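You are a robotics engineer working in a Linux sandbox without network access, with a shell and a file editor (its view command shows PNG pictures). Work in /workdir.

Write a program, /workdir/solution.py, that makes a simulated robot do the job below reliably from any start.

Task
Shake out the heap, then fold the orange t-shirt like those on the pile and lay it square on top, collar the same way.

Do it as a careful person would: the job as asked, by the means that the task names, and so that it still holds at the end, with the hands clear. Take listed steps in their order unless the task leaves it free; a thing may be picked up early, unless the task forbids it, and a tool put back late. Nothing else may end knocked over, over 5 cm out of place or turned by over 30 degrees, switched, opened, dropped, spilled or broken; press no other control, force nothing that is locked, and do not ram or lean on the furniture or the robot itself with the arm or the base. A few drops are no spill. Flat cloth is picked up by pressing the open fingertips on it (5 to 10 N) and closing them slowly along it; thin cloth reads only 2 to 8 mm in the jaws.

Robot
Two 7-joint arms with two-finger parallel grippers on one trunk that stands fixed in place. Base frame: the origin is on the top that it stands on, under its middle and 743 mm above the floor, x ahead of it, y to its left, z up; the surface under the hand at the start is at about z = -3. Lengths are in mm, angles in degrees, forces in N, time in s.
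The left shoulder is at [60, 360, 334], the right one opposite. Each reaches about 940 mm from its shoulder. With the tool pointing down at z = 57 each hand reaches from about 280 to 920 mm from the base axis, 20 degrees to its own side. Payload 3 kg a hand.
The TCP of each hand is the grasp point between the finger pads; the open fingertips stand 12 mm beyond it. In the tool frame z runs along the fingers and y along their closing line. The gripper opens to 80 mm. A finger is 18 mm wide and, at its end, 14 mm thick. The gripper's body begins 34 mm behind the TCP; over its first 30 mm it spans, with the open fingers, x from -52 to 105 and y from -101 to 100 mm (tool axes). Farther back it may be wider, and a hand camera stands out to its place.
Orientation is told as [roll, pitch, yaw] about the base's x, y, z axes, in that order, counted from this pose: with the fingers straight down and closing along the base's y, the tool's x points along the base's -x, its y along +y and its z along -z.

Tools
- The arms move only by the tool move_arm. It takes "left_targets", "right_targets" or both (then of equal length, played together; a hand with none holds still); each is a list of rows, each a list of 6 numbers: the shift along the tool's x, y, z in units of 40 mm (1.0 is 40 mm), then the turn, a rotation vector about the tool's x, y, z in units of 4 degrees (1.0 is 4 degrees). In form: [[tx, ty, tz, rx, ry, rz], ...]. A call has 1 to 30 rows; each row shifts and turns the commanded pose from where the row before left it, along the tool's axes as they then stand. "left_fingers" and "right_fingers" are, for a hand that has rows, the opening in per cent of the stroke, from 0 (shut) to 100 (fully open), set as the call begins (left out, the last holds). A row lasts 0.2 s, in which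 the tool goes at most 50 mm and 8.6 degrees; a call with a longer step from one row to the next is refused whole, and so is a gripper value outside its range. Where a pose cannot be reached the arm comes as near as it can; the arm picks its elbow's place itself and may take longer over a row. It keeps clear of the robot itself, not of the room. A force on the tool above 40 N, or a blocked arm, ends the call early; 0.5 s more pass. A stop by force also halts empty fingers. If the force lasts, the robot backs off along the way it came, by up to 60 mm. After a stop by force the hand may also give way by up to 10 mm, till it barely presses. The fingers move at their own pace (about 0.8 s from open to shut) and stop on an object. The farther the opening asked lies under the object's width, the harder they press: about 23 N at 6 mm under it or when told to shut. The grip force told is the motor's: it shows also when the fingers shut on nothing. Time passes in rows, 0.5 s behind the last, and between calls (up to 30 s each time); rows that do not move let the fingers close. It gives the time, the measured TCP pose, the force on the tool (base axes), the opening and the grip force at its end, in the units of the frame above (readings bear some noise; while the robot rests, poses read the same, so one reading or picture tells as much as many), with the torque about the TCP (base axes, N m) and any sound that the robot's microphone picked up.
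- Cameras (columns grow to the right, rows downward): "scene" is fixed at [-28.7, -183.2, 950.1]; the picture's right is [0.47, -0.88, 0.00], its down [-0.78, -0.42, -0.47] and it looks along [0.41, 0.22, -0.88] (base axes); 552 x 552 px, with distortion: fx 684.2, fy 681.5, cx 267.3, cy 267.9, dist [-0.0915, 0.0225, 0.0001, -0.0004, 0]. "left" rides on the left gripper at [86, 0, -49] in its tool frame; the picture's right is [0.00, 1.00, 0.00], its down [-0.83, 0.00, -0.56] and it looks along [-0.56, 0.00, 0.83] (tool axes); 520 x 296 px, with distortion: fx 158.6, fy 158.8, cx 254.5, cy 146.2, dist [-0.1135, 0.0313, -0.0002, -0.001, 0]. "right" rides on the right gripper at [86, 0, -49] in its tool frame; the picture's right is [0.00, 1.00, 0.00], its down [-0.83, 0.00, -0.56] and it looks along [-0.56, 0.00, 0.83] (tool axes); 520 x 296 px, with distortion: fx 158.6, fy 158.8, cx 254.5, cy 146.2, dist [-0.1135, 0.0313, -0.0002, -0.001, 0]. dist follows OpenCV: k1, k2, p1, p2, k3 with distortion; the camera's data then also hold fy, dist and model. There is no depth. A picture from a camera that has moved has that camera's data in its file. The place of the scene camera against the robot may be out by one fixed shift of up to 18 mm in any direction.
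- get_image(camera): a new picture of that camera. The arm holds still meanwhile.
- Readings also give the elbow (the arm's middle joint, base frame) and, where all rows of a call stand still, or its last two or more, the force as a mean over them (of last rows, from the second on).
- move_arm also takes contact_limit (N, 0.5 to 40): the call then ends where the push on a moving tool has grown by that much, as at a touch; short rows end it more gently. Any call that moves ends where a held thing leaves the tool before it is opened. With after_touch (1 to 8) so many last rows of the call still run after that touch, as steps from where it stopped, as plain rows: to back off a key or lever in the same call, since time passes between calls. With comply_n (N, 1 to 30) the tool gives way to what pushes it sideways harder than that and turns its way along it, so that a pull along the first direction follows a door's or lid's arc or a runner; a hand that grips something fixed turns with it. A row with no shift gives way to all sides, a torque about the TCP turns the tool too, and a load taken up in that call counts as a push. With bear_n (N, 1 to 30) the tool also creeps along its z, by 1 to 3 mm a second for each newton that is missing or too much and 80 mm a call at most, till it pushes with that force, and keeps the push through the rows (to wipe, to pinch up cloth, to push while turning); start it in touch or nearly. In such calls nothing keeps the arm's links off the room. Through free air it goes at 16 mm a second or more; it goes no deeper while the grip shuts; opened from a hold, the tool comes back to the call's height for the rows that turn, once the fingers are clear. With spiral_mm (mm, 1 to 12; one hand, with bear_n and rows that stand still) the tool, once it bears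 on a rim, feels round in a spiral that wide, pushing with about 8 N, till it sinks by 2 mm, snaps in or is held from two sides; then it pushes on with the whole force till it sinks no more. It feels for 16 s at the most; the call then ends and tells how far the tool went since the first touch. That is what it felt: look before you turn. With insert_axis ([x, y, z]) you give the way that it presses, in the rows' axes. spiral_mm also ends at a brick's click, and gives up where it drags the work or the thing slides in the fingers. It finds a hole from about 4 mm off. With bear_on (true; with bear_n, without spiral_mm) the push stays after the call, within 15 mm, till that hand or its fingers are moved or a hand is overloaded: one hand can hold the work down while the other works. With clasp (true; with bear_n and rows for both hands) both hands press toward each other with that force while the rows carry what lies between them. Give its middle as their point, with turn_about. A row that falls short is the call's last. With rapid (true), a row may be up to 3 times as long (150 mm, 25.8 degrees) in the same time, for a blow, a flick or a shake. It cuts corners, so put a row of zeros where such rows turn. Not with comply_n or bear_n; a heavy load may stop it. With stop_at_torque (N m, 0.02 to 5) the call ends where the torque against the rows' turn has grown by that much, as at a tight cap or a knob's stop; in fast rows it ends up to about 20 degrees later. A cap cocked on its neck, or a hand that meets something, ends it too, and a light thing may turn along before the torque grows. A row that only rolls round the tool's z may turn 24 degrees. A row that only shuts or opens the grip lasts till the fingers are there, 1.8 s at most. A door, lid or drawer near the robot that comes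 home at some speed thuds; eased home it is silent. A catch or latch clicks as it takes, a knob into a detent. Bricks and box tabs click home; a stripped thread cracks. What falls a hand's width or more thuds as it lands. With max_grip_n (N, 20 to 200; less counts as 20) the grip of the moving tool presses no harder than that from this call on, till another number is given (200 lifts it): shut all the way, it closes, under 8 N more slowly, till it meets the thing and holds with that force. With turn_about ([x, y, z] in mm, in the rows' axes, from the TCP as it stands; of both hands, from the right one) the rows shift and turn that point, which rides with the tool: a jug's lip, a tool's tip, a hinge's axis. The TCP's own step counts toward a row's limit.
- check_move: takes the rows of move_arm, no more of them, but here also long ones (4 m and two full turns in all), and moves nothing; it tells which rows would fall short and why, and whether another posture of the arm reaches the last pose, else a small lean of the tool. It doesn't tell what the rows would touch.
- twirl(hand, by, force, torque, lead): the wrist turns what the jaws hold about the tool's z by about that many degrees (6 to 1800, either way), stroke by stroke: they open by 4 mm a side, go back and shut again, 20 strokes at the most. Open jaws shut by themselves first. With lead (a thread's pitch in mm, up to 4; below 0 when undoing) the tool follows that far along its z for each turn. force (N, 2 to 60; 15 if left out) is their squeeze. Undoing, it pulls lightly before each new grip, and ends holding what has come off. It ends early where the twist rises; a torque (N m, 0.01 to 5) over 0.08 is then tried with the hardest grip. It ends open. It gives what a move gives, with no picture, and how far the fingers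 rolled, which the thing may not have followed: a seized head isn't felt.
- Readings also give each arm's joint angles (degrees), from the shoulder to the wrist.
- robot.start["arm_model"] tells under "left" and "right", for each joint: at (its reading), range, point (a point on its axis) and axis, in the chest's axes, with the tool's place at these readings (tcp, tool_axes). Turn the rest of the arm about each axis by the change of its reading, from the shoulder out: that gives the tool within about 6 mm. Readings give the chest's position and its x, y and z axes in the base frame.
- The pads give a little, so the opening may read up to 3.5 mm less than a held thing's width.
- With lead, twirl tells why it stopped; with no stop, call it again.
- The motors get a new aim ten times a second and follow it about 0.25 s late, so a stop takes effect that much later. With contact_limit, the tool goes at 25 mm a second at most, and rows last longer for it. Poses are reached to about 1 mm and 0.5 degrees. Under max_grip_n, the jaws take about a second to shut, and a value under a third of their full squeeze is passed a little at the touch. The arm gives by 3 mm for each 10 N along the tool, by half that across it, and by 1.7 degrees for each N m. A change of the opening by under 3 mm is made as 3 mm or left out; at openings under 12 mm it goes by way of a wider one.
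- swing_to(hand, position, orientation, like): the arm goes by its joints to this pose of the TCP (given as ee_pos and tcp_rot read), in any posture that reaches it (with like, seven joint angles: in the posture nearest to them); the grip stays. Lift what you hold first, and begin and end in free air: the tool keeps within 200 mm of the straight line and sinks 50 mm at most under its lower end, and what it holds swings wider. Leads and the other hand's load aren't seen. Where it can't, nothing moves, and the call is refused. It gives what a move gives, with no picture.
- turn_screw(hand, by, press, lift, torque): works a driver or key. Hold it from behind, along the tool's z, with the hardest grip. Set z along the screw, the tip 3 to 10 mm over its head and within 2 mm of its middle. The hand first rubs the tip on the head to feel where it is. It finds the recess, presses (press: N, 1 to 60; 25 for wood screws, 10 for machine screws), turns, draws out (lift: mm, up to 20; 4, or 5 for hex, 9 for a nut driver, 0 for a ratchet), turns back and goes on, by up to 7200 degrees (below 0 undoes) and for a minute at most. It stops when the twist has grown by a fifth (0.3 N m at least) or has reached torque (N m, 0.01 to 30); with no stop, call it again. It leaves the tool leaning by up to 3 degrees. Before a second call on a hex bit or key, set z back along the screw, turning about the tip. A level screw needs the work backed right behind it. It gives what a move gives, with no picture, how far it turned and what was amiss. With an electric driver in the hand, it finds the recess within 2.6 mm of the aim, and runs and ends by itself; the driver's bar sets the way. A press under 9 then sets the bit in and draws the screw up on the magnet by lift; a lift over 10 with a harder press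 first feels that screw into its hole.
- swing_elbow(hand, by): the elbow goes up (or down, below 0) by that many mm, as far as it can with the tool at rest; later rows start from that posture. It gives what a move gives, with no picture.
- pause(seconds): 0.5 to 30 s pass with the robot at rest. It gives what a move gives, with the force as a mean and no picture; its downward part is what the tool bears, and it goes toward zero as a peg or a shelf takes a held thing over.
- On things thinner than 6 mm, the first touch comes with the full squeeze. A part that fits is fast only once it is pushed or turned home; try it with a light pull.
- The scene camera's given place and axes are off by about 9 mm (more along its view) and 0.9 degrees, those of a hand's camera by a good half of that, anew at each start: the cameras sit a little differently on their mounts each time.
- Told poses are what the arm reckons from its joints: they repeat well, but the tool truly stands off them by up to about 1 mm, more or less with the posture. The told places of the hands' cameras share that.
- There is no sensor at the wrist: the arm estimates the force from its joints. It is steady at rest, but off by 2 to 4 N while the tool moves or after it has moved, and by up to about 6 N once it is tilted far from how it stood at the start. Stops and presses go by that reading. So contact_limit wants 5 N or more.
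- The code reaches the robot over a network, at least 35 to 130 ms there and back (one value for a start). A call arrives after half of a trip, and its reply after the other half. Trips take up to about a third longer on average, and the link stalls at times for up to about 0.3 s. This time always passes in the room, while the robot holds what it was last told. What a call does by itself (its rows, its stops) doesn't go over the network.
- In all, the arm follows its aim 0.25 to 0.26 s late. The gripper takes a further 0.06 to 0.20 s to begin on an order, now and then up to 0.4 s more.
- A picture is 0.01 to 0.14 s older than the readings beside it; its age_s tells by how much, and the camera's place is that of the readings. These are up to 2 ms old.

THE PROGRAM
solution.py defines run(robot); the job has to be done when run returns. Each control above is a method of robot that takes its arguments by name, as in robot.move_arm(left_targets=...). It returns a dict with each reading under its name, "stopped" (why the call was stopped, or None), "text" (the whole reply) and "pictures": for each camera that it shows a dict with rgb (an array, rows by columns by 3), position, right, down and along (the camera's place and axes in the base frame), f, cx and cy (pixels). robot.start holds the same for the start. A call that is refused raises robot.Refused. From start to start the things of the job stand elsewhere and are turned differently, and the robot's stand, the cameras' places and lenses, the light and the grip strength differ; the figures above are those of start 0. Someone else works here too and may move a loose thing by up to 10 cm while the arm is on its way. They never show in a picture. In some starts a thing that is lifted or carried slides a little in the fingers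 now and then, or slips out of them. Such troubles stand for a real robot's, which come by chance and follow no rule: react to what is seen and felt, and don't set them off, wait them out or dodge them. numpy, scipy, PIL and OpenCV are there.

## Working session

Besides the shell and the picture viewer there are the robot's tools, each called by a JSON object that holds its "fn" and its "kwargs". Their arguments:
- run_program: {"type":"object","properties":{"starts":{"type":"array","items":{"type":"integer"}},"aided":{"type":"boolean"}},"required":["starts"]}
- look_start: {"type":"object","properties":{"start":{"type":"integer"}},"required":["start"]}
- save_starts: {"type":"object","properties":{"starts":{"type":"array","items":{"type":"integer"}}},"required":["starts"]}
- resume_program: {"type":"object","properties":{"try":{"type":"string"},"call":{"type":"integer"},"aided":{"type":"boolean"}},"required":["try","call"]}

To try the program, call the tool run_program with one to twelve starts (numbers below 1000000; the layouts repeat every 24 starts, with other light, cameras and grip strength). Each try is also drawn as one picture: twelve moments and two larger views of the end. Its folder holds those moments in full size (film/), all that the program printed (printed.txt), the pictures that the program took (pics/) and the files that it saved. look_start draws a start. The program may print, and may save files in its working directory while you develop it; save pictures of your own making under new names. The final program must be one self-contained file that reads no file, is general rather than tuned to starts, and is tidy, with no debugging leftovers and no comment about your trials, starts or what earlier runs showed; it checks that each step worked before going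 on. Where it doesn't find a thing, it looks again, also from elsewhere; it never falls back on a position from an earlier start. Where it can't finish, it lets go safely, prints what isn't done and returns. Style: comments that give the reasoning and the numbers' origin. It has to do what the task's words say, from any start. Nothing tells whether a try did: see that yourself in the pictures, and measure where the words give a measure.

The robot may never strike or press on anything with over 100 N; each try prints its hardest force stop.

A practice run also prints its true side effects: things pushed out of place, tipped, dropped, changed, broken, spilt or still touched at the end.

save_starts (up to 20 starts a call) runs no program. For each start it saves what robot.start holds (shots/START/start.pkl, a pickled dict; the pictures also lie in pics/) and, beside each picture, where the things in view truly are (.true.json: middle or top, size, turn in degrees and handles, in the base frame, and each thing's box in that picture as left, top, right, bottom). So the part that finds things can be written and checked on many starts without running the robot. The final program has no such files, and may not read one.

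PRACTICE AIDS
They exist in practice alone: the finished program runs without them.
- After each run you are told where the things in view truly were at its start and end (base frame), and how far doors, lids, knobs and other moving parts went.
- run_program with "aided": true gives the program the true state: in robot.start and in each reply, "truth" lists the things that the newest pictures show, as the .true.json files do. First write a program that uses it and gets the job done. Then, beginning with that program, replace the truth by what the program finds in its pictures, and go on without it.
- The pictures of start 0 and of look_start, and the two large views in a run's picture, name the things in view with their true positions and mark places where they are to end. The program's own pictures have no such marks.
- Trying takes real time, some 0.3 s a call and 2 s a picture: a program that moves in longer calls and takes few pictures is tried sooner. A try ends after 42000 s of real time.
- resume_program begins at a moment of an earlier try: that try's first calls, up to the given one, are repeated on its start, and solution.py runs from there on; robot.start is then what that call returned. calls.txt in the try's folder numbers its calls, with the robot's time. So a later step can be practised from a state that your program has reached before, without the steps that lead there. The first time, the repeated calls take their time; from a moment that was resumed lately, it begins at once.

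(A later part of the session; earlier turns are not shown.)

View /workdir/view/a.jpg

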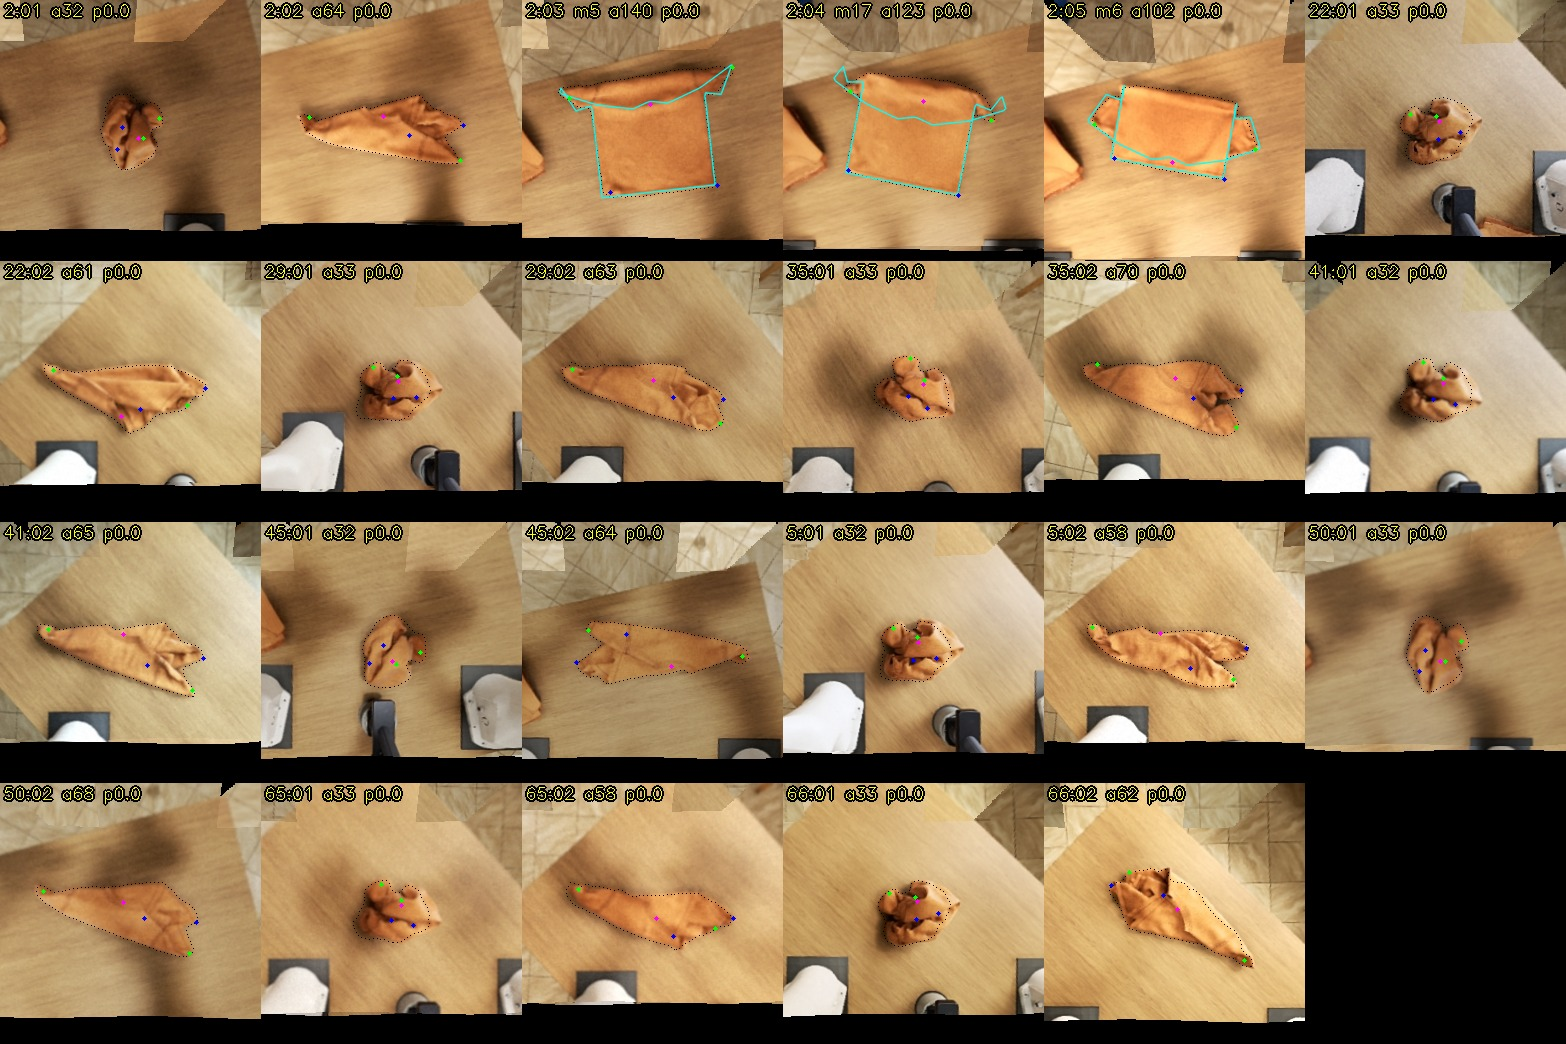

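```bash
cd /workdir && bash dev/build.sh && python3 - <<'E'
import sys,pickle; sys.path.insert(0,'dev')
from sol import *
from tile import tile
L=pickle.load(open('dev/lay.pkl','rb')); ims=[]
for s,(to,ta,po,pa) in L.items():
    tb,pile=Frame(to,ta),Frame(po,pa)
    print(s,np.round(to),round(ta),np.round(po),round(pa),'pile in table',np.round(tb.to_local(po)),round(wrap(pa-ta)),'robot in table',np.round(tb.to_local((0,0))))
    g=Grid((200,0),800,6.5); im=np.zeros(g.shape+(3,),np.uint8)
    def pl(p,c): cv2.polylines(im,[np.int32(g.index(p)[:,::-1])],True,c)
    pl(tb.to_base(box(-600,600,-400,400)),(255,255,255)); pl(pile.to_base(box(-122,122,-107,107)),(0,160,255)); pl(pile.to_base(box(100,122,-30,30)),(0,255,255))
    for f in ROBOT_FEET: pl(f,(160,160,160))
    for h in HANDS:
        for r in (300,790): pl(SHOULDER[h][:2]+r*heading(np.arange(0,360,5)),(90,60,0) if h=='left' else (0,60,90))
    ims.append(im[::-1,::-1])
tile(ims,6,'view/a.jpg',list(range(24)))
E
```

```text
0 [ 330. -220.] 146 [ 524. -566.] 30 pile in table [-353.  181.] -116 robot in table [397.  -1.]
1 [270.  90.] 52 [602. 194.] 150 pile in table [ 286. -198.] 98 robot in table [-237.  157.]
2 [320. -30.] 105 [454. 356.] 210 pile in table [ 339. -228.] 105 robot in table [110. 302.]
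3 [320. 130.] 35 [676. 156.] 140 pile in table [ 306. -184.] 105 robot in table [-336.   79.]
4 [270. 100.] 39 [590. 180.] 110 pile in table [ 298. -141.] 71 robot in table [-272.   93.]
5 [110.   0.] 40 [-206.  -64.] 320 pile in table [-283.  154.] -80 robot in table [-84.  71.]
6 [300. 110.] 42 [584. 130.] 150 pile in table [ 223. -177.] 108 robot in table [-295.  122.]
7 [ 280. -180.] 137 [ 426. -484.] 70 pile in table [-315.  121.] -67 robot in table [327.  61.]
8 [210.  50.] 85 [398. 250.] 190 pile in table [ 216. -169.] 105 robot in table [-69. 205.]
9 [190.  70.] 88 [342. 276.] 200 pile in table [ 211. -145.] 112 robot in table [-77. 187.]
10 [330. 140.] 36 [698. 130.] 120 pile in table [ 292. -224.] 84 robot in table [-349.   81.]
11 [180.  30.] 31 [-178.  -64.] 290 pile in table [-355.  105.] -101 robot in table [-169.   68.]
12 [270. 180.] 42 [584. 212.] 150 pile in table [ 256. -184.] 108 robot in table [-321.   44.]
13 [360. 160.] 34 [656. 102.] 140 pile in table [ 214. -213.] 106 robot in table [-388.   67.]
14 [ 20. -20.] 38 [-320.  -42.] 310 pile in table [-283.  190.] -88 robot in table [-4. 28.]
15 [120.  20.] 42 [-262.  -38.] 330 pile in table [-321.  215.] -72 robot in table [-102.   66.]
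16 [140.  20.] 46 [-164. -140.] 310 pile in table [-327.  105.] -96 robot in table [-112.   86.]
17 [160.  10.] 42 [-192. -156.] 320 pile in table [-372.  115.] -82 robot in table [-125.  101.]
18 [160.   0.] 47 [-204. -142.] 330 pile in table [-351.  171.] -77 robot in table [-109.  117.]
19 [180. 130.] 84 [404. 360.] 150 pile in table [ 252. -199.] 66 robot in table [-148.  165.]
20 [240. -50.] 95 [380. 246.] 170 pile in table [ 282. -166.] 75 robot in table [ 72. 234.]
21 [190. 120.] 102 [312. 404.] 210 pile in table [ 251. -181.] 108 robot in table [-76. 211.]
22 [100. -50.] 44 [-186. -150.] 340 pile in table [-275.  127.] -64 robot in table [-37. 105.]
23 [ 270. -100.] 136 [ 326. -362.] 40 pile in table [-222.  150.] -96 robot in table [264. 116.]
```

View /workdir/view/a.jpg

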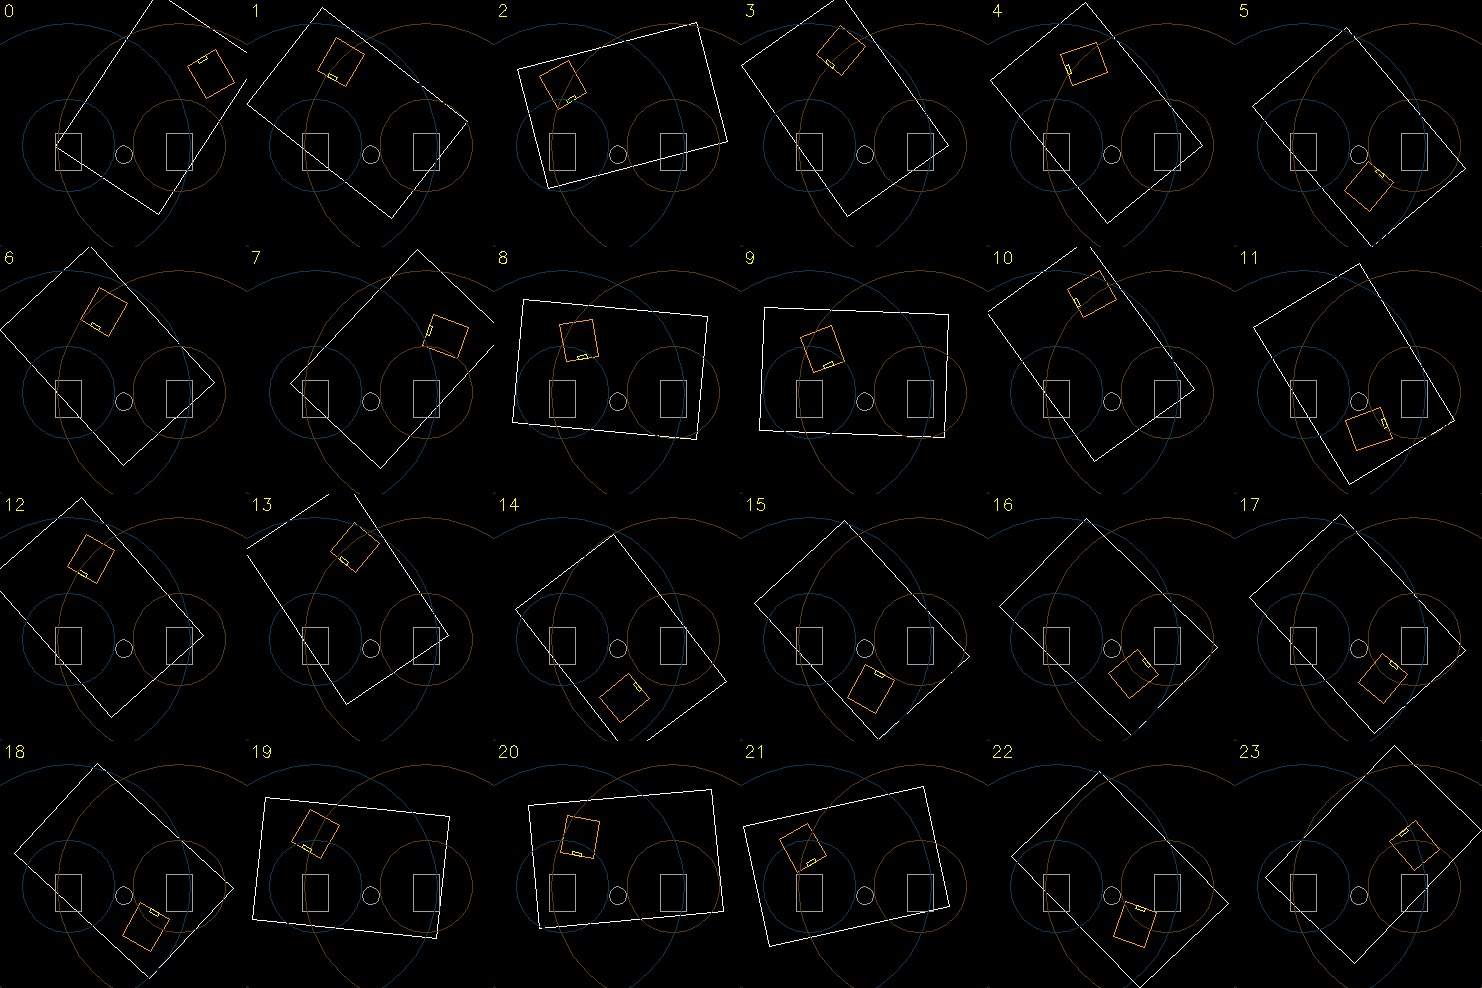

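```bash
cd /workdir && grep RES runs/010_start2/log.txt | sed 's/np.float64//g' | cut -d' ' -f3- | sort | cut -c1-150; echo; grep -n "pinch\|touch\|press" runs/009_start2/log.txt | cut -c1-260 | head -40
```

```text
0 close stopped in row 1 (left hand): the force on the tool passed its limit at 53 N (the readings are from after the stop); the commanded pose is now
0 close stopped in row 1 (right hand): the force on the tool passed its limit at 40 N (the readings are from after the stop); the commanded pose is no
0 close stopped in row 1 (right hand): the force on the tool passed its limit at 40 N (the readings are from after the stop); the commanded pose is no
0 close stopped in row 1 (right hand): the force on the tool passed its limit at 40 N (the readings are from after the stop); the commanded pose is no
0 close stopped in row 1 (right hand): the force on the tool passed its limit at 44 N (the readings are from after the stop); the commanded pose is no
0 ok [(5.9), (6.8)] [(6.3), (6.5)] [(5.8), (6.6)]
1 close stopped in row 1 (right hand): the force on the tool passed its limit at 40 N (the readings are from after the stop); the commanded pose is no
1 close stopped in row 1 (right hand): the force on the tool passed its limit at 40 N (the readings are from after the stop); the commanded pose is no
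1 close stopped in row 1 (right hand): the force on the tool passed its limit at 40 N (the readings are from after the stop); the commanded pose is no
1 close stopped in row 1 (right hand): the force on the tool passed its limit at 40 N (the readings are from after the stop); the commanded pose is no
1 ok [(6.8)] [(4.2)] [(6.8)]
1 ok [(6.9)] [(3.8)] [(6.8)]
2 ok [(5.7), (6.8)] [(-1.3), (1.3)] [(5.7), (6.8)]
2 ok [(5.7), (6.8)] [(0.1), (0.5)] [(5.8), (6.8)]
2 ok [(5.7), (7.0)] [(0.0), (0.7)] [(5.7), (6.9)]
2 ok [(5.8), (7.1)] [(-0.1), (0.4)] [(5.8), (7.1)]
2 ok [(5.8), (7.1)] [(-0.3), (0.5)] [(5.8), (7.0)]
2 ok [(6.0), (6.8)] [(0.6), (0.5)] [(6.0), (6.8)]
3 close stopped in row 1 (right hand): the force on the tool passed its limit at 40 N (the readings are from after the stop); the commanded pose is no
3 ok [(5.8), (6.8)] [(4.0), (4.8)] [(5.7), (6.8)]
3 ok [(5.9), (6.7)] [(3.7), (4.4)] [(5.7), (6.7)]
3 ok [(5.9), (6.8)] [(3.8), (5.2)] [(6.0), (6.8)]
3 ok [(6.0), (6.7)] [(4.1), (6.3)] [(5.9), (6.6)]
3 ok [(6.0), (6.8)] [(5.2), (5.3)] [(5.9), (6.8)]
4 ok [(5.7), (6.9)] [(-0.8), (0.2)] [(6.0), (7.5)]
4 ok [(5.7), (6.9)] [(-0.9), (0.3)] [(5.8), (6.9)]
4 ok [(5.8), (7.0)] [(-0.8), (0.2)] [(6.5), (7.8)]
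4 ok [(5.8), (7.0)] [(-0.8), (0.7)] [(5.8), (7.0)]
4 ok [(6.0), (6.9)] [(0.2), (0.7)] [(6.0), (7.2)]
4 ok [(6.0), (7.0)] [(-0.9), (0.6)] [(6.1), (7.2)]
5 close stopped in row 1 (right hand): the force on the tool passed its limit at 40 N (the readings are from after the stop); the commanded pose is no
5 ok [(5.6), (7.0)] [(1.5), (4.2)] [(5.9), (6.8)]
5 ok [(5.7), (6.5)] [(1.4), (4.3)] [(5.7), (6.5)]
5 ok [(6.0), (6.7)] [(2.1), (2.1)] [(5.9), (6.6)]
5 ok [(6.1), (6.9)] [(1.6), (1.9)] [(5.9), (6.7)]
5 ok [(6.1), (6.9)] [(2.4), (1.9)] [(6.0), (6.7)]

10:[20s] t=17.1 pinch>travel 16 60   l:[400.1, 479.7, 398.5, -0.1, -0.1, 0.0] F[0.8, -0.8, -0.8] w60.1 r:[466.6, -231.6, 99.0, -59.6, 0.0, 0.1] F[1.2, 2.4, 0.8] w60.1
11:[30s] t=18.5 shake_and_lay>pinch 4 None   r:[466.0, -232.5, 36.6, -59.4, 0.0, 0.1] F[1.5, 0.5, 0.4] w60.1
12:[80s] t=20.9 pinch>touch 9 None {'contact_limit': 6} stopped in row 9 (right hand): the force on the tool changed by as much as was asked; the  r:[466.6, -232.4, 10.4, -59.5, 0.1, 0.2] F[1.1, 1.6, 3.1] w60.1
13:[101s] t=21.7 pinch>press 1 None   r:[466.5, -232.5, 10.1, -59.4, 0.1, 0.4] F[1.4, 2.6, 5.0] w60.1
14:[174s] t=24.1 pinch>stay 1 0   r:[466.9, -231.7, 10.5, -59.6, -0.3, 0.0] F[1.5, 1.9, 5.3] w5.5
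23:[552s] t=48.1 pinch>travel 16 50   l:[476.9, 43.2, 90.8, -104.7, -0.2, 0.2] F[0.8, 0.9, 0.2] w49.9 r:[359.0, -409.9, 90.7, 75.2, 0.1, -0.4] F[1.6, 0.5, 0.1] w49.9
24:[553s] t=49.5 shake_and_lay>pinch 4 None   l:[478.3, 44.4, 28.7, -104.6, 0.0, -0.1] F[0.0, 1.0, 0.0] w49.9 r:[358.1, -408.7, 29.6, 75.2, -0.2, 0.0] F[-0.6, 1.0, 1.3] w49.9
25:[582s] t=51.6 pinch>touch 7 None {'contact_limit': 6} stopped in row 7 (right hand): the force on the tool changed by as much as was asked; the  l:[478.3, 43.5, 7.4, -105.0, 0.0, -0.2] F[1.0, 0.0, -1.3] w49.9 r:[358.2, -410.2, 8.2, 75.2, -0.2, -0.3] F[2.0, 
26:[597s] t=52.4 pinch>press 1 None   l:[478.7, 43.5, 5.9, -105.0, 0.0, 0.0] F[0.5, 1.0, 2.4] w49.9 r:[357.9, -409.2, 8.5, 75.2, 0.0, 0.1] F[2.6, 1.0, 4.0] w49.9
27:[610s] t=53.1 pinch>press 1 None   l:[479.6, 43.3, 5.9, -105.0, 0.0, 0.0] F[0.0, 1.2, 5.8] w49.9 r:[358.5, -409.7, 7.3, 75.2, 0.0, -0.1] F[-2.8, 2.8, 24.5] w49.5
28:[624s] t=53.9 pinch>press 1 None   l:[479.8, 43.2, 5.9, -105.0, 0.0, 0.0] F[0.3, 1.3, 5.7] w49.9 r:[357.6, -409.2, 9.9, 75.2, 0.1, 0.4] F[1.5, 1.3, -0.2] w49.9
29:[637s] t=54.7 pinch>press 1 None   l:[479.8, 43.1, 5.9, -105.0, 0.0, 0.0] F[0.9, 0.6, 6.3] w49.9 r:[357.7, -409.2, 8.6, 75.2, 0.1, 0.3] F[1.4, 1.2, 3.1] w49.9
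30:[650s] t=55.5 pinch>press 1 None   l:[479.9, 43.1, 5.9, -105.0, 0.0, 0.0] F[1.0, 2.7, 9.7] w49.9 r:[357.8, -409.2, 8.4, 75.2, 0.0, 0.1] F[1.2, 1.4, 4.6] w49.9
31:[678s] t=56.9 pinch>stay 1 0   l:[478.7, 43.1, 5.7, -104.9, 0.0, 0.0] F[2.3, -0.3, 7.4] w3.9 r:[357.8, -409.0, 8.7, 75.2, 0.0, 0.1] F[1.3, 1.4, 2.1] w4.3
43:[886s] t=80.5 pinch>travel 16 44   l:[604.7, 48.9, 85.2, -80.0, 0.2, -0.2] F[1.1, 1.0, 0.0] w43.7 r:[651.5, -229.0, 84.9, 99.8, 0.0, 0.3] F[2.3, 0.8, 0.9] w44.1
44:[890s] t=81.9 shake_and_lay>pinch 4 None   l:[603.9, 46.7, 22.8, -79.9, -0.1, 0.1] F[0.3, -0.6, 0.0] w43.7 r:[651.3, -229.7, 22.3, 99.9, 0.0, 0.1] F[-0.2, 1.4, -0.7] w44.1
45:[904s] t=83.5 pinch>touch 5 None {'contact_limit': 6} stopped in row 5 (right hand): the force on the tool changed by as much as was asked; the  l:[603.9, 46.9, 11.1, -80.4, -0.1, 0.1] F[0.6, -1.4, 0.5] w43.7 r:[652.6, -228.8, 11.8, 100.0, 0.0, -0.1] F[0.4,
46:[911s] t=84.3 pinch>press 1 None   l:[604.4, 46.6, 10.3, -80.3, -0.1, 0.2] F[-1.0, -0.6, 4.4] w43.7 r:[652.5, -229.1, 11.5, 100.0, 0.0, -0.2] F[0.3, 2.4, 3.1] w44.1
47:[920s] t=85.1 pinch>press 1 None   l:[604.4, 46.6, 10.3, -80.3, -0.1, 0.2] F[-0.9, -0.6, 3.9] w43.7 r:[652.6, -228.9, 11.1, 100.0, -0.1, -0.2] F[-1.6, 1.6, 6.0] w44.1
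48:[929s] t=85.9 pinch>press 1 None   l:[604.7, 46.5, 10.0, -80.3, -0.2, 0.4] F[-0.9, -0.6, 5.8] w43.7 r:[652.5, -228.9, 11.1, 100.0, -0.1, -0.2] F[-1.5, 1.7, 6.0] w44.1
49:[999s] t=91.6 pinch>stay 1 0   l:[605.2, 46.1, 10.2, -80.2, 0.2, 0.4] F[0.6, -0.9, 6.8] w6.6 r:[652.5, -228.9, 11.7, 100.1, 0.0, -0.4] F[-1.7, 3.7, 7.4] w7.4
59:[1148s] t=115.3 pinch>travel 16 44   l:[591.3, 83.2, 84.3, -100.5, 0.2, 0.0] F[0.6, 0.9, -0.6] w44.1 r:[541.7, -189.0, 85.0, 79.2, -0.3, -0.1] F[1.4, 0.9, 0.3] w44.1
60:[1152s] t=116.7 shake_and_lay>pinch 4 None   l:[591.8, 82.7, 23.3, -100.3, -0.2, -0.3] F[1.2, -0.3, 1.1] w44.1 r:[541.2, -190.3, 23.4, 79.6, 0.2, 0.2] F[-0.6, 0.3, -2.1] w44.1
61:[1169s] t=118.4 pinch>touch 6 None {'contact_limit': 6} stopped in row 6 (right hand): the force on the tool changed by as much as was asked; the  l:[592.2, 83.7, 10.4, -100.8, -0.3, 0.0] F[1.1, -0.5, 1.9] w44.1 r:[541.0, -190.1, 9.7, 79.5, 0.1, -0.1] F[0.5
62:[1176s] t=119.2 pinch>press 1 None   l:[592.7, 83.1, 9.9, -100.7, -0.2, 0.2] F[0.8, 0.9, 4.2] w44.1 r:[541.0, -190.0, 9.6, 79.5, 0.2, -0.1] F[0.0, 0.9, 2.3] w44.1
63:[1183s] t=120.0 pinch>press 1 None   l:[592.6, 83.3, 9.5, -100.8, -0.2, 0.3] F[0.9, 0.7, 6.1] w44.1 r:[541.1, -190.1, 9.5, 79.5, 0.2, -0.1] F[-0.6, 0.8, 4.1] w44.1
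64:[1239s] t=125.6 pinch>stay 1 0   l:[592.5, 82.9, 8.8, -100.9, -0.2, 0.1] F[0.9, -0.1, 5.8] w3.9 r:[541.0, -189.8, 9.5, 79.0, -0.4, -0.1] F[0.2, 2.0, 4.2] w3.5
```

```bash
cd /workdir && python3 - <<'E'
import sys; sys.path.insert(0,'dev')
from ed import *
between(A,'    def touch(self, goals):','    def travel(self','''    def can_follow(self, ways):
        try:
            reply = self.robot.check_move(**{hand + "_targets": self.rows(hand, way) for hand, way in ways.items()})
        except self.robot.Refused:
            return False
        return reply["text"].startswith("every row is in reach")

    def touch(self, goals):
        """Lower each hand toward its pose till it barely presses on something."""
        while goals and (stop := self.follow(goals, CREEP, contact_limit=6)):
            goals = {hand: goal for hand, goal in goals.items() if f"({OTHER[hand]} hand)" in stop}

''')
sub(A,'BRISK, CALM, GENTLE = 235, 150, 80        # speeds in mm/s','BRISK, CALM, GENTLE, CREEP = 235, 150, 80, 8      # speeds in mm/s')
open(J,'w').write('''# ---------------------------------------------------------------- the job

SURVEY = ((430, 250, 450, 34), (350, 180, 450, 60), (540, 330, 400, 15))      # x, |y|, z, pitch
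PRESS_DEPTH = 1.0                 # the arm gives 0.3 mm a newton
SHOULDER_GRIP, HEM_GRIP = SHOULDER_SEAM - [16, 18], HEM + [24, -16]
PRINT = np.array([290.0, 0])


class Job:
    def __init__(self, robot):
        self.robot, self.arms = robot, Arms(robot)
        self.table_z, self.touches = 0.0, []
        self.cameras = self.table = self.pile = self.views = None

    # -------- looking

    def picture(self, hand):
        return self.robot.get_image(camera=hand)["pictures"][hand]

    def survey(self):
        """Look all round for the table and the pile, and give the shirt's rough place."""
        pictures = {hand: [] for hand in HANDS}
        for x, y, z, pitch in SURVEY:
            self.arms.travel({hand: pose((x, y * SIDE[hand]), z, 0, pitch) for hand in HANDS}, STROKE)
            self.arms.stay(HANDS)
            for hand in HANDS:
                pictures[hand].append(self.picture(hand))
        self.cameras = {hand: HandCamera(pictures[hand]) for hand in HANDS}
        views = [View(picture, self.cameras[hand]) for hand in HANDS for picture in pictures[hand]]
        self.table = find_table(views)
        grid = Grid(self.table.origin, 760, 6)
        on_table = depth_in_box(self.table.to_local(grid.xy), TABLE_SIZE) > -20
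        self.pile, _ = find_pile(views, self.table_z, grid, on_table)
        return find_cloth(views[:2], self.table, self.table_z, self.pile)

    def look(self, place):
        """See the shirt with both hands side by side above it."""
        for share in np.linspace(1, 0, 11):
            x, y = (400, 0) + share * (np.asarray(place) + (65, 0) - (400, 0))
            goals = {hand: pose((x, y + 140 * SIDE[hand]), 430, 0, 20)[None] for hand in HANDS}
            if margin(goals) > 20:
                break
        self.arms.travel(goals, STROKE)
        self.arms.stay(HANDS)
        self.views = [View(self.picture(hand), self.cameras[hand]) for hand in HANDS]
        return find_cloth(self.views, self.table, self.table_z, self.pile)

    # -------- handling cloth

    def get_ready(self, plans):
        """Bring the hands over the start of the best plan that the arms can carry through."""
        for _, ways in sorted(plans, key=lambda plan: -plan[0])[:10]:
            try:
                self.arms.travel({**PARKED, **{hand: raised(way[0], 90) for hand, way in ways.items()}})
            except Trouble:
                continue
            if self.arms.can_follow({hand: [*way, raised(way[-1], 60)] for hand, way in ways.items()}):
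                return ways

    def pinch(self, ways, opening, thickness):
        """Press the open fingers on the cloth at the ways' first poses and close them slowly."""
        arms = self.arms

        def above(height):
            return {hand: raised(way[0], self.table_z + FINGERTIP + height - way[0, 2]) for hand, way in ways.items()}

        arms.follow(above(thickness + 4), GENTLE, opening)
        arms.touch(above(-14))
        self.touches += [arms.pose(hand)[2] for hand in ways]
        self.table_z = min(self.touches) - FINGERTIP - 1
        arms.play({hand: [[0, 0, PRESS_DEPTH / 40, 0, 0, 0]] for hand in ways})
        try:
            arms.stay(ways, 0, max_grip_n=20)
        except Trouble:       # a finger that chatters on bare wood stops the call, and the hand eases off
            arms.stay(ways, 0)
        self.check_grip(ways)

    def check_grip(self, hands):
        for hand in hands:
            if self.arms.opening(hand) < EMPTY_JAWS:
                raise Trouble(f"the {hand} hand holds no cloth")

    def release(self, ways, ahead, opening):
        """Let go, stepping ahead so that the rear finger doesn't push the cloth back, and rise."""
        step = np.append(opening / 2 * ahead, [0, 0, 0, 0])
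        self.arms.follow({hand: [way[-1] + step, raised(way[-1] + step, 8), raised(way[-1] + step, 65)]
                          for hand, way in ways.items()}, (55, 25, CALM), opening)

    def let_go(self):
        """Lower whatever is held till it lies on the table, open the hands and lift them clear."""
        arms = self.arms
        arms.stay(HANDS, STROKE)
        arms.follow({hand: raised(arms.pose(hand), max(150 - arms.pose(hand)[2], 0)) for hand in HANDS}, CALM)

    def stretch(self, ways, most):
        """Draw the hands apart till the cloth between them is taut; gives the ways so widened."""
        arms = self.arms
        apart = {hand: unit((ways[hand] - ways[OTHER[hand]]) * [1, 1, 0, 0, 0, 0]) for hand in HANDS}
        for gain in range(8, most, 8):
            arms.follow({hand: ways[hand][0] + gain * apart[hand][0] for hand in HANDS})
            tension = -np.mean([arms.force(hand) @ apart[hand][0, :3] for hand in HANDS])
            if tension > 2.8:
                break
        return {hand: ways[hand] + (gain - 6) * apart[hand] for hand in HANDS}

    def shake_and_lay(self, ways, opening, slack):
        arms = self.arms
        self.pinch(ways, opening, 10)
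        arms.follow({hand: [raised(way[0], 40), *way[1:6]] for hand, way in ways.items()}, (CALM, *[BRISK] * 5))
        self.check_grip(ways)
        ways = {hand: way[5:] for hand, way in ways.items()}
        if len(ways) == 2:
            ways = self.stretch(ways, slack)
        ahead = unit(np.mean([way[-1, :2] - way[0, :2] for way in ways.values()], axis=0))
        flick = np.append(50 * ahead, [-30, 0, 0, 0])
        arms.follow({hand: [way[0] + k * flick for k in (1, 0, 1, 0, 1, 0, 0, 0)] for hand, way in ways.items()},
                    2 * BRISK, rapid=True)
        self.check_grip(ways)
        arms.follow({hand: way[1:] for hand, way in ways.items()}, (CALM, BRISK, BRISK, CALM))
        self.check_grip(ways)
        self.release(ways, ahead, 40)
        return self.look(np.mean([0.4 * way[0, :2] + 0.6 * way[-1, :2] for way in ways.values()], axis=0))

    # -------- shaking out

    def by_tip(self, room, cloth, tips):
        """Hung from one point, the shirt is drawn into a strip whose far end is a corner."""
        places = room.places(box(-540, 20, -100, 100), lambda places: np.min(
            [room.holding(pinch_at((-15, 0), (-490, y)), places) for y in (-70, 70)], axis=0))
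        for tip in tips:
            yield [(score - abs(askew) / 2, ways) for askew in (0, -45, 45, 90) for score, ways in
                   lay_plans(cloth.inside(tip, 16)[None], angle_of(tip - cloth.middle) + 90 + askew,
                             cloth.middle, 530, *places, self.table_z)]

    def by_ends(self, room, cloth):
        """Drawn taut between two corners, the shirt hangs flat but for one fold."""
        points = np.array([cloth.inside(end, 14) for end in cloth.ends()])
        half = norm(points[0] - points[1]) / 2 + 20
        outline = np.array([[10, half], [-150, half], [-310, 150], [-310, -150], [-150, -half], [10, -half]])
        places = room.places(outline, lambda places: np.min(
            [room.holding(pinch_at((-140, y), (-295, 0)), places) for y in (-215, 215)], axis=0))
        return [plan for pair in (points, points[::-1]) for plan in
                lay_plans(pair, angle_of(pair[0] - pair[1]) - 90, cloth.middle, 310, *places, self.table_z)]

    def by_edge(self, room, cloth, lie):
        """Hung from both shoulders or both corners of the hem, it comes to lie flat."""
        frames, merits = room.places(SHIRT, lambda places: np.max(list(folding_merits(room, places).values()), 0))
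        front_up = cloth.shows_print() == (lie.past_fold(PRINT) < 0)
        plans = []
        for grip, turn, length in ((SHOULDER_GRIP, 0, SHOULDER_GRIP[0]), (HEM_GRIP * [1, -1], 180, NECK[0] - HEM_GRIP[0])):
            grips = both_sides(grip)
            if (lie.overlap(grips) > -15).any():
                continue
            points = np.array([cloth.inside(point, 14) for point in lie.place(grips)])
            places = np.column_stack([in_places(grip * [1, 0], frames), frames[:, 2] + turn])
            for flips in (False, True):
                pair = points[::-1] if flips else points
                plans += [(score - 30 * (flips != front_up) - HEM_COST * (turn > 0), ways) for score, ways in
                          lay_plans(pair, angle_of(pair[0] - pair[1]) - 90, cloth.middle, length,
                                    places, merits, self.table_z)]
        return plans

    def choices(self, room, cloth, lie, held):
        """Plans with their opening and slack, the most promising first."""
        if lie and lie.misfit(cloth) < 16:
            yield self.by_edge(room, cloth, lie), 40, 20
        if len(held) == 1 and norm(np.subtract(*cloth.ends())) > 480:
            yield self.by_ends(room, cloth), 50, 65
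        tips = sorted(cloth.tips(), key=lambda tip: any(norm(tip - point) < 150 for point in held))
        for plans in self.by_tip(room, cloth, [*tips, cloth.middle + 1]):
            yield plans, 60, 0

    def shake_out(self, cloth):
        held = []
        for _ in range(7):
            room, lie = Room(self.table, self.pile), fit_lie(cloth) if cloth.area > 95000 else None
            if lie: log('LIE', lie.numbers, lie.misfit(cloth), cloth.area, cloth.shows_print(), lie.past_fold(SHIRT).max())
            if lie and cloth.area > 155000 and lie.misfit(cloth) < 16 and not cloth.shows_print():
                merits = folding_merits(room, np.array([[*lie.frame.origin, lie.frame.angle]]))
                log('MERITS', merits)
                if max(merits.values()) > -15:
                    return cloth, lie.frame, max(merits, key=merits.get)
            for plans, opening, slack in self.choices(room, cloth, lie, held):
                log('PLANS', opening, np.sort([p[0] for p in plans])[::-1][:6])
                if ways := self.get_ready(plans):
                    break
            else:
                raise Trouble("the shirt lies out of reach")
            try:
                cloth, held = self.shake_and_lay(ways, opening, slack), [way[-1, :2] for way in ways.values()]
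            except Trouble as trouble:
                print(trouble)
                self.let_go()
                cloth, held = self.look(cloth.middle), []
        raise Trouble("the shirt would not lie flat")

    # -------- folding

    def fold(self, points, crease, angle, opening, slide=0):
        plans = [(margin(ways), ways) for ways in manned(fold_holds(points, crease, angle, self.table_z, slide, opening=opening))]
        log('FOLD', [p[0] for p in plans])
        ways = self.get_ready([plan for plan in plans if plan[0] > -30])
        if not ways:
            raise Trouble("the arms can't make that fold")
        self.pinch(ways, opening, 6)
        self.arms.follow({hand: way[1:] for hand, way in ways.items()}, CALM)
        self.check_grip(ways)
        self.release(ways, heading(angle), 30)


HEM_COST = 10
''')
sub(A,'''    def stay(self, hands, opening=None):
        """Come to rest, or let the fingers go to an opening."""
        self.play({hand: [[0] * 6] for hand in hands}, opening)''','''    def stay(self, hands, opening=None, **options):
        """Come to rest, or let the fingers go to an opening."""
        self.play({hand: [[0] * 6] for hand in hands}, opening, **options)''')
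sub(S,'''    def print_area(self):
        return ((self.depth > 10) & (self.orange < -0.2)).sum() * self.grid.cell ** 2
''','''    def print_area(self):
        return ((self.depth > 10) & (self.orange < -0.2)).sum() * self.grid.cell ** 2

    def shows_print(self):
        return self.print_area() > 400
''')
sub(P,'slide=0, count=7):','slide=0, count=7, opening=34):')
sub(P,'radius = (crease - points) @ ahead\n','radius = (crease - points) @ ahead - opening / 2\n')
E
cat > dev/e4.py <<'E'
def run(robot):
    global PRESS_DEPTH,HEM_COST
    job=Job(robot); v=startno()//24
    w=(26,34,44)[v%3]; PRESS_DEPTH=(0.01,1.0)[v%2]; FW=(205,220)[v//2%2]; HEM_COST=(10,-10)[v%4==3]
    print('w',w,'press',PRESS_DEPTH,'FW',FW)
    try:
        cloth,f,(side,slide)=job.shake_out(job.look(job.survey().middle))
        print('flat at',job.arms.reading['t'],state(),side,slide)
        grips = np.array([HEM + [20, 0], (CUFF_LOW + 2 * CUFF_HIGH) / 3])-[0,w/2+5]
        for s in (side,-side):
            pts=np.array([cloth.inside(p,w/2) for p in f.to_base(grips*[1,s])])
            job.fold(pts,f.to_base((0,s*FW/2)),f.angle-90*s,w,slide)
            f=Frame(f.to_base((0,s*(slide+w/2))),f.angle); slide=0
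            cloth=job.look(f.to_base(SHIRT_MIDDLE))
        pts=np.array([cloth.inside(p,w/2) for p in f.to_base(both_sides([w/2+5,78]))])
        job.fold(pts,f.to_base((205,0)),f.angle,w)
        cloth=job.look(cloth.middle)
    except Exception as e:
        log(traceback.format_exc()); print(repr(e))
E
cat >> dev/hook.py <<'E'
def _can(self,ways):
    try: t=self.robot.check_move(**{hand+"_targets":self.rows(hand,way) for hand,way in ways.items()})['text']
    except self.robot.Refused as e: t='REFUSED '+str(e)
    ok=t.startswith("every row is in reach")
    if not ok: log('CHECK',t[:300].replace('\n',' | '),{h:np.round(w).tolist() for h,w in ways.items()})
    return ok
Arms.can_follow=_can
E
python3 - <<'E'
import sys; sys.path.insert(0,'/workdir/dev')
from ed import *
sub('/workdir/dev/fake.py',"    def move_arm(s","    def check_move(s,**a): return {'text':'every row is in reach'}\n    def move_arm(s")
E
bash dev/build.sh dev/hook.py dev/e4.py && timeout 500 python3 dev/fake.py 2 0 && grep -v "t=" /tmp/f_start0/log.txt | head -20; python3 - <<'E'
import pickle
for s in (98,):
    o=pickle.load(open(f'/workdir/runs/010_start{s}/cal.pkl','rb'))
    print({t[:200] for w,t in o if 'every' in t})
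E
```

```text
2 w 26 press 0.01 FW 205
Trouble('the shirt would not lie flat')
4.3
0 w 26 press 0.01 FW 205
Trouble('the shirt would not lie flat')
3.9
[1s] LOOK 1 None
[1s] PLANS 60 [29.5 29.4 28.2 27.4 26.4 26.3]
[1s] LOOK 2 None
[1s] PLANS 60 [17.1 17.  16.9 11.6 11.6 11.4]
[2s] LOOK 3 None
[2s] PLANS 60 [17.  16.9 16.8  1.5  1.   1. ]
[2s] LOOK 4 None
[2s] PLANS 60 [44.9 44.9 44.8 44.8 44.8 44.7]
[3s] LOOK 5 None
[3s] PLANS 60 [-80.5 -80.6 -80.7 -82.3 -83.2 -83.7]
[3s] LOOK 6 None
[3s] PLANS 60 []
[3s] PLANS 60 [36.  35.9 35.9 31.  31.  31. ]
[3s] LOOK 7 None
[4s] PLANS 60 []
[4s] PLANS 60 [15.3 15.2 12.9 -0.7 -0.8 -2.5]
[4s] LOOK 8 None
[4s] Traceback (most recent call last):
  File "/workdir/solution.py", line 1108, in run
    cloth,f,(side,slide)=job.shake_out(job.look(job.survey().middle))
{'every row is in reach'}
```

```bash
cd /workdir && python3 - <<'E'
import sys; sys.path.insert(0,'/workdir/dev')
from ed import *
sub(J,'for _, ways in sorted(plans, key=lambda plan: -plan[0])[:10]:','for _, ways in sorted((plan for plan in plans if plan[0] > -70), key=lambda plan: -plan[0])[:10]:')
E
bash dev/build.sh dev/hook.py dev/e4.py; cat > dev/t9.py <<'E'
import sys,time; sys.path.insert(0,'/workdir/dev')
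from show import *
class R: start={}
for f in sys.argv[1:]:
    d=loadlook(f); c=find_cloth(d['V'],d['table'],d['z'],d['pile']); j=Job(R); j.table,j.pile=d['table'],d['pile']
    room=Room(j.table,j.pile); lie=fit_lie(c) if c.area>95000 else None; t=time.time()
    for plans,o,s in itertools.islice(j.choices(room,c,lie,[np.zeros(2)]),2): print(f,o,np.round(np.sort([p[0] for p in plans])[::-1][:8]),round(time.time()-t,1))
E
python3 dev/t9.py runs/009_start2/look0[23].pkl runs/009_start5/look02.pkl
```

```text
runs/009_start2/look02.pkl 50 [34. 34. 34. 33. 33. 33. 33. 33.] 0.2
runs/009_start2/look02.pkl 60 [44. 44. 44. 43. 43. 43. 41. 41.] 0.4
runs/009_start2/look03.pkl 40 [5. 5. 5. 5. 5. 5. 4. 4.] 2.7
runs/009_start2/look03.pkl 50 [44. 43. 43. 43. 42. 42. 32. 30.] 2.9
runs/009_start5/look02.pkl 50 [44. 44. 43. 42. 42. 42.  1. -3.] 0.2
runs/009_start5/look02.pkl 60 [43. 43. 42. 42. 42. 42. 41. 41.] 0.5
```

{"fn": "run_program", "kwargs": {"starts": [2,29,59,87,112,137,144,177,193,239,253,284], "aided": true}}

```text
start 2: the program ran to its end; ended at 81 s after 48 calls; force stops 0; side effects: none; picture: runs/011_start2/film.png
truly, at the start (base frame, mm): orange t-shirt middle [412.0, -149.0, 29.0], its own corners (two of the hem, then the upper outer ends) [[361.0, -110.0, -5.0], [427.0, -128.0, -5.0], [454.0, -241.0, -2.0], [393.0, -190.0, -6.0]], the middle of its top edge [394.0, -175.0, 62.0], 17% lying open
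truly, at the end (base frame, mm): orange t-shirt middle [463.0, -91.0, 1.0], its own corners (two of the hem, then the upper outer ends) [[262.0, 112.0, -5.0], [600.0, 146.0, -5.0], [716.0, -155.0, -3.0], [208.0, -227.0, 9.0]], the middle of its top edge [472.0, -189.0, -5.0], 71% lying open
w 26 press 0.01 FW 205
the left hand fell short of its aim
Trouble('the left hand fell short of its aim')

start 29: the program ran to its end; ended at 267 s after 125 calls; force stops 0; side effects: none; picture: runs/011_start29/film.png
truly, at the start (base frame, mm): orange t-shirt middle [223.0, 96.0, 28.0], its own corners (two of the hem, then the upper outer ends) [[202.0, 34.0, -5.0], [198.0, 104.0, -6.0], [296.0, 166.0, -3.0], [267.0, 92.0, -6.0]], the middle of its top edge [253.0, 88.0, 62.0], 17% lying open
truly, at the end (base frame, mm): orange t-shirt middle [411.0, -65.0, 3.0], its own corners (two of the hem, then the upper outer ends) [[699.0, -4.0, -5.0], [488.0, -70.0, 29.0], [171.0, -131.0, 3.0], [385.0, 126.0, 0.0]], the middle of its top edge [243.0, -121.0, -5.0], 42% lying open
w 34 press 1.0 FW 205
the left hand fell short of its aim
the left hand fell short of its aim
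Trouble('the shirt would not lie flat')

start 59: the program ran to its end; ended at 304 s after 150 calls; force stops 0; side effects: none; picture: runs/011_start59/film.png
truly, at the start (base frame, mm): orange t-shirt middle [330.0, 77.0, 26.0], its own corners (two of the hem, then the upper outer ends) [[277.0, 39.0, -8.0], [314.0, 98.0, -8.0], [430.0, 91.0, -5.0], [363.0, 47.0, -8.0]], the middle of its top edge [349.0, 53.0, 60.0], 17% lying open
truly, at the end (base frame, mm): orange t-shirt middle [481.0, 63.0, 0.0], its own corners (two of the hem, then the upper outer ends) [[269.0, -129.0, -7.0], [243.0, 138.0, -5.0], [567.0, 147.0, 19.0], [584.0, 43.0, 9.0]], the middle of its top edge [590.0, 106.0, -3.0], 56% lying open
w 44 press 0.01 FW 220
flat at 224.0 0.83 -1 50
Trouble("the arms can't make that fold")

start 87: the program ran to its end; ended at 272 s after 136 calls; force stops 0; side effects: none; picture: runs/011_start87/film.png
truly, at the start (base frame, mm): orange t-shirt middle [200.0, 131.0, 25.0], its own corners (two of the hem, then the upper outer ends) [[155.0, 84.0, -9.0], [180.0, 148.0, -9.0], [295.0, 163.0, -6.0], [238.0, 108.0, -9.0]], the middle of its top edge [223.0, 111.0, 59.0], 17% lying open
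truly, at the end (base frame, mm): orange t-shirt middle [429.0, 194.0, -5.0], its own corners (two of the hem, then the upper outer ends) [[293.0, -77.0, -8.0], [158.0, 227.0, -8.0], [410.0, 410.0, -2.0], [599.0, 86.0, -9.0]], the middle of its top edge [613.0, 296.0, -8.0], 91% lying open
w 26 press 1.0 FW 220
Trouble('the shirt would not lie flat')

start 112: the program ran to its end; ended at 251 s after 121 calls; force stops 0; side effects: none; picture: runs/011_start112/film.png
truly, at the start (base frame, mm): orange t-shirt middle [265.0, 100.0, 29.0], its own corners (two of the hem, then the upper outer ends) [[253.0, 36.0, -5.0], [239.0, 104.0, -5.0], [328.0, 179.0, -2.0], [309.0, 101.0, -5.0]], the middle of its top edge [296.0, 96.0, 62.0], 17% lying open
truly, at the end (base frame, mm): orange t-shirt middle [452.0, 92.0, 11.0], its own corners (two of the hem, then the upper outer ends) [[361.0, 0.0, -2.0], [285.0, -43.0, -4.0], [447.0, -40.0, -5.0], [511.0, 48.0, 3.0]], the middle of its top edge [484.0, 187.0, 19.0], 28% lying open
w 34 press 0.01 FW 205
Trouble('the shirt would not lie flat')

start 137: the program ran to its end; ended at 311 s after 149 calls; force stops 0; side effects: none; picture: runs/011_start137/film.png
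truly, at the start (base frame, mm): orange t-shirt middle [136.0, 138.0, 26.0], its own corners (two of the hem, then the upper outer ends) [[174.0, 190.0, -8.0], [157.0, 123.0, -8.0], [45.0, 92.0, -5.0], [95.0, 155.0, -9.0]], the middle of its top edge [110.0, 154.0, 59.0], 17% lying open; folded orange t-shirt middle [634.0, 355.0, 22.0], turned 52.0 degrees; folded orange t-shirt middle [624.0, 364.0, 1.0], turned 49.0 degrees
truly, at the end (base frame, mm): orange t-shirt middle [394.0, -51.0, -3.0], its own corners (two of the hem, then the upper outer ends) [[353.0, 79.0, 1.0], [647.0, 84.0, -6.0], [364.0, 179.0, 0.0], [222.0, -279.0, 2.0]], the middle of its top edge [219.0, -65.0, -8.0], 59% lying open
w 44 press 1.0 FW 205
the left hand fell short of its aim
the left hand fell short of its aim
Trouble('the shirt would not lie flat')

start 144: the program ran to its end; ended at 398 s after 168 calls; force stops 0; side effects: none; picture: runs/011_start144/film.png
truly, at the start (base frame, mm): orange t-shirt middle [198.0, -199.0, 32.0], its own corners (two of the hem, then the upper outer ends) [[259.0, -222.0, -1.0], [189.0, -223.0, -2.0], [131.0, -122.0, 1.0], [205.0, -155.0, -2.0]], the middle of its top edge [208.0, -169.0, 66.0], 17% lying open; folded orange t-shirt middle [526.0, -571.0, 28.0], turned -57.0 degrees; folded orange t-shirt middle [536.0, -570.0, 7.0], turned -59.0 degrees
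truly, at the end (base frame, mm): orange t-shirt middle [420.0, -174.0, 2.0], its own corners (two of the hem, then the upper outer ends) [[131.0, -170.0, 10.0], [306.0, 94.0, -1.0], [606.0, -27.0, 0.0], [405.0, -402.0, -2.0]], the middle of its top edge [594.0, -295.0, -1.0], 90% lying open
w 26 press 0.01 FW 220
the left hand fell short of its aim
the left hand fell short of its aim
Trouble('the shirt would not lie flat')

start 177: the program ran to its end; ended at 291 s after 141 calls; force stops 0; side effects: none; picture: runs/011_start177/film.png
truly, at the start (base frame, mm): orange t-shirt middle [159.0, 32.0, 27.0], its own corners (two of the hem, then the upper outer ends) [[121.0, -20.0, -7.0], [137.0, 47.0, -7.0], [249.0, 78.0, -4.0], [199.0, 15.0, -8.0]], the middle of its top edge [184.0, 16.0, 60.0], 17% lying open
truly, at the end (base frame, mm): orange t-shirt middle [393.0, -7.0, 7.0], its own corners (two of the hem, then the upper outer ends) [[193.0, -63.0, -7.0], [329.0, -16.0, -6.0], [602.0, 119.0, 3.0], [282.0, -92.0, -7.0]], the middle of its top edge [486.0, 16.0, -7.0], 33% lying open
w 34 press 1.0 FW 220
the left hand fell short of its aim
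Trouble('the shirt would not lie flat')

start 193: the program ran to its end; ended at 261 s after 147 calls; force stops 0; side effects: none; picture: runs/011_start193/film.png
truly, at the start (base frame, mm): orange t-shirt middle [239.0, -25.0, 33.0], its own corners (two of the hem, then the upper outer ends) [[269.0, 32.0, -1.0], [262.0, -37.0, -1.0], [155.0, -82.0, 2.0], [196.0, -14.0, -1.0]], the middle of its top edge [211.0, -12.0, 66.0], 17% lying open; folded orange t-shirt middle [597.0, 202.0, 29.0], turned 65.0 degrees; folded orange t-shirt middle [585.0, 210.0, 8.0], turned 63.0 degrees
truly, at the end (base frame, mm): orange t-shirt middle [317.0, -22.0, 10.0], its own corners (two of the hem, then the upper outer ends) [[290.0, 218.0, 0.0], [252.0, 47.0, 18.0], [436.0, -291.0, 28.0], [177.0, 124.0, 1.0]], the middle of its top edge [340.0, -79.0, 0.0], 41% lying open
w 44 press 0.01 FW 205
the left hand fell short of its aim
the left hand fell short of its aim
Trouble('the shirt would not lie flat')

start 239: the program ran to its end; ended at 247 s after 113 calls; force stops 0; side effects: none; picture: runs/011_start239/film.png
truly, at the start (base frame, mm): orange t-shirt middle [167.0, 23.0, 32.0], its own corners (two of the hem, then the upper outer ends) [[230.0, 4.0, -2.0], [160.0, -2.0, -2.0], [95.0, 93.0, 1.0], [170.0, 67.0, -2.0]], the middle of its top edge [174.0, 53.0, 65.0], 17% lying open; folded orange t-shirt middle [332.0, -362.0, 28.0], turned -52.0 degrees; folded orange t-shirt middle [349.0, -368.0, 7.0], turned -55.0 degrees
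truly, at the end (base frame, mm): orange t-shirt middle [288.0, -25.0, 11.0], its own corners (two of the hem, then the upper outer ends) [[254.0, 83.0, 16.0], [205.0, -111.0, 32.0], [265.0, -52.0, 5.0], [278.0, -24.0, 16.0]], the middle of its top edge [147.0, -2.0, -2.0], 30% lying open
w 26 press 1.0 FW 205
flat at 144.1 0.91 1 50

start 253: the program ran to its end; ended at 284 s after 145 calls; force stops 0; side effects: none; picture: runs/011_start253/film.png
truly, at the start (base frame, mm): orange t-shirt middle [227.0, 31.0, 29.0], its own corners (two of the hem, then the upper outer ends) [[246.0, 93.0, -4.0], [252.0, 24.0, -4.0], [156.0, -41.0, -2.0], [183.0, 35.0, -5.0]], the middle of its top edge [197.0, 39.0, 63.0], 17% lying open; folded orange t-shirt middle [652.0, 106.0, 25.0], turned 56.0 degrees; folded orange t-shirt middle [644.0, 117.0, 5.0], turned 53.0 degrees
truly, at the end (base frame, mm): orange t-shirt middle [329.0, 363.0, -1.0], its own corners (two of the hem, then the upper outer ends) [[381.0, 639.0, -4.0], [440.0, 349.0, 6.0], [100.0, 157.0, -2.0], [579.0, 390.0, 4.0]], the middle of its top edge [377.0, 193.0, -4.0], 65% lying open
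w 34 press 0.01 FW 220
Trouble('the shirt would not lie flat')

start 284: the program ran to its end; ended at 127 s after 72 calls; force stops 0; side effects: none; picture: runs/011_start284/film.png
truly, at the start (base frame, mm): orange t-shirt middle [285.0, -222.0, 30.0], its own corners (two of the hem, then the upper outer ends) [[274.0, -158.0, -4.0], [311.0, -217.0, -4.0], [254.0, -318.0, -1.0], [244.0, -239.0, -4.0]], the middle of its top edge [255.0, -229.0, 63.0], 17% lying open; folded orange t-shirt middle [372.0, 256.0, 26.0], turned 84.0 degrees
truly, at the end (base frame, mm): orange t-shirt middle [414.0, -178.0, 2.0], its own corners (two of the hem, then the upper outer ends) [[325.0, 110.0, -4.0], [634.0, -6.0, -3.0], [566.0, -337.0, -4.0], [231.0, -197.0, -4.0]], the middle of its top edge [383.0, -290.0, 4.0], 80% lying open
w 44 press 1.0 FW 220
the left hand fell short of its aim
the left hand fell short of its aim
Trouble('the left hand fell short of its aim')
```

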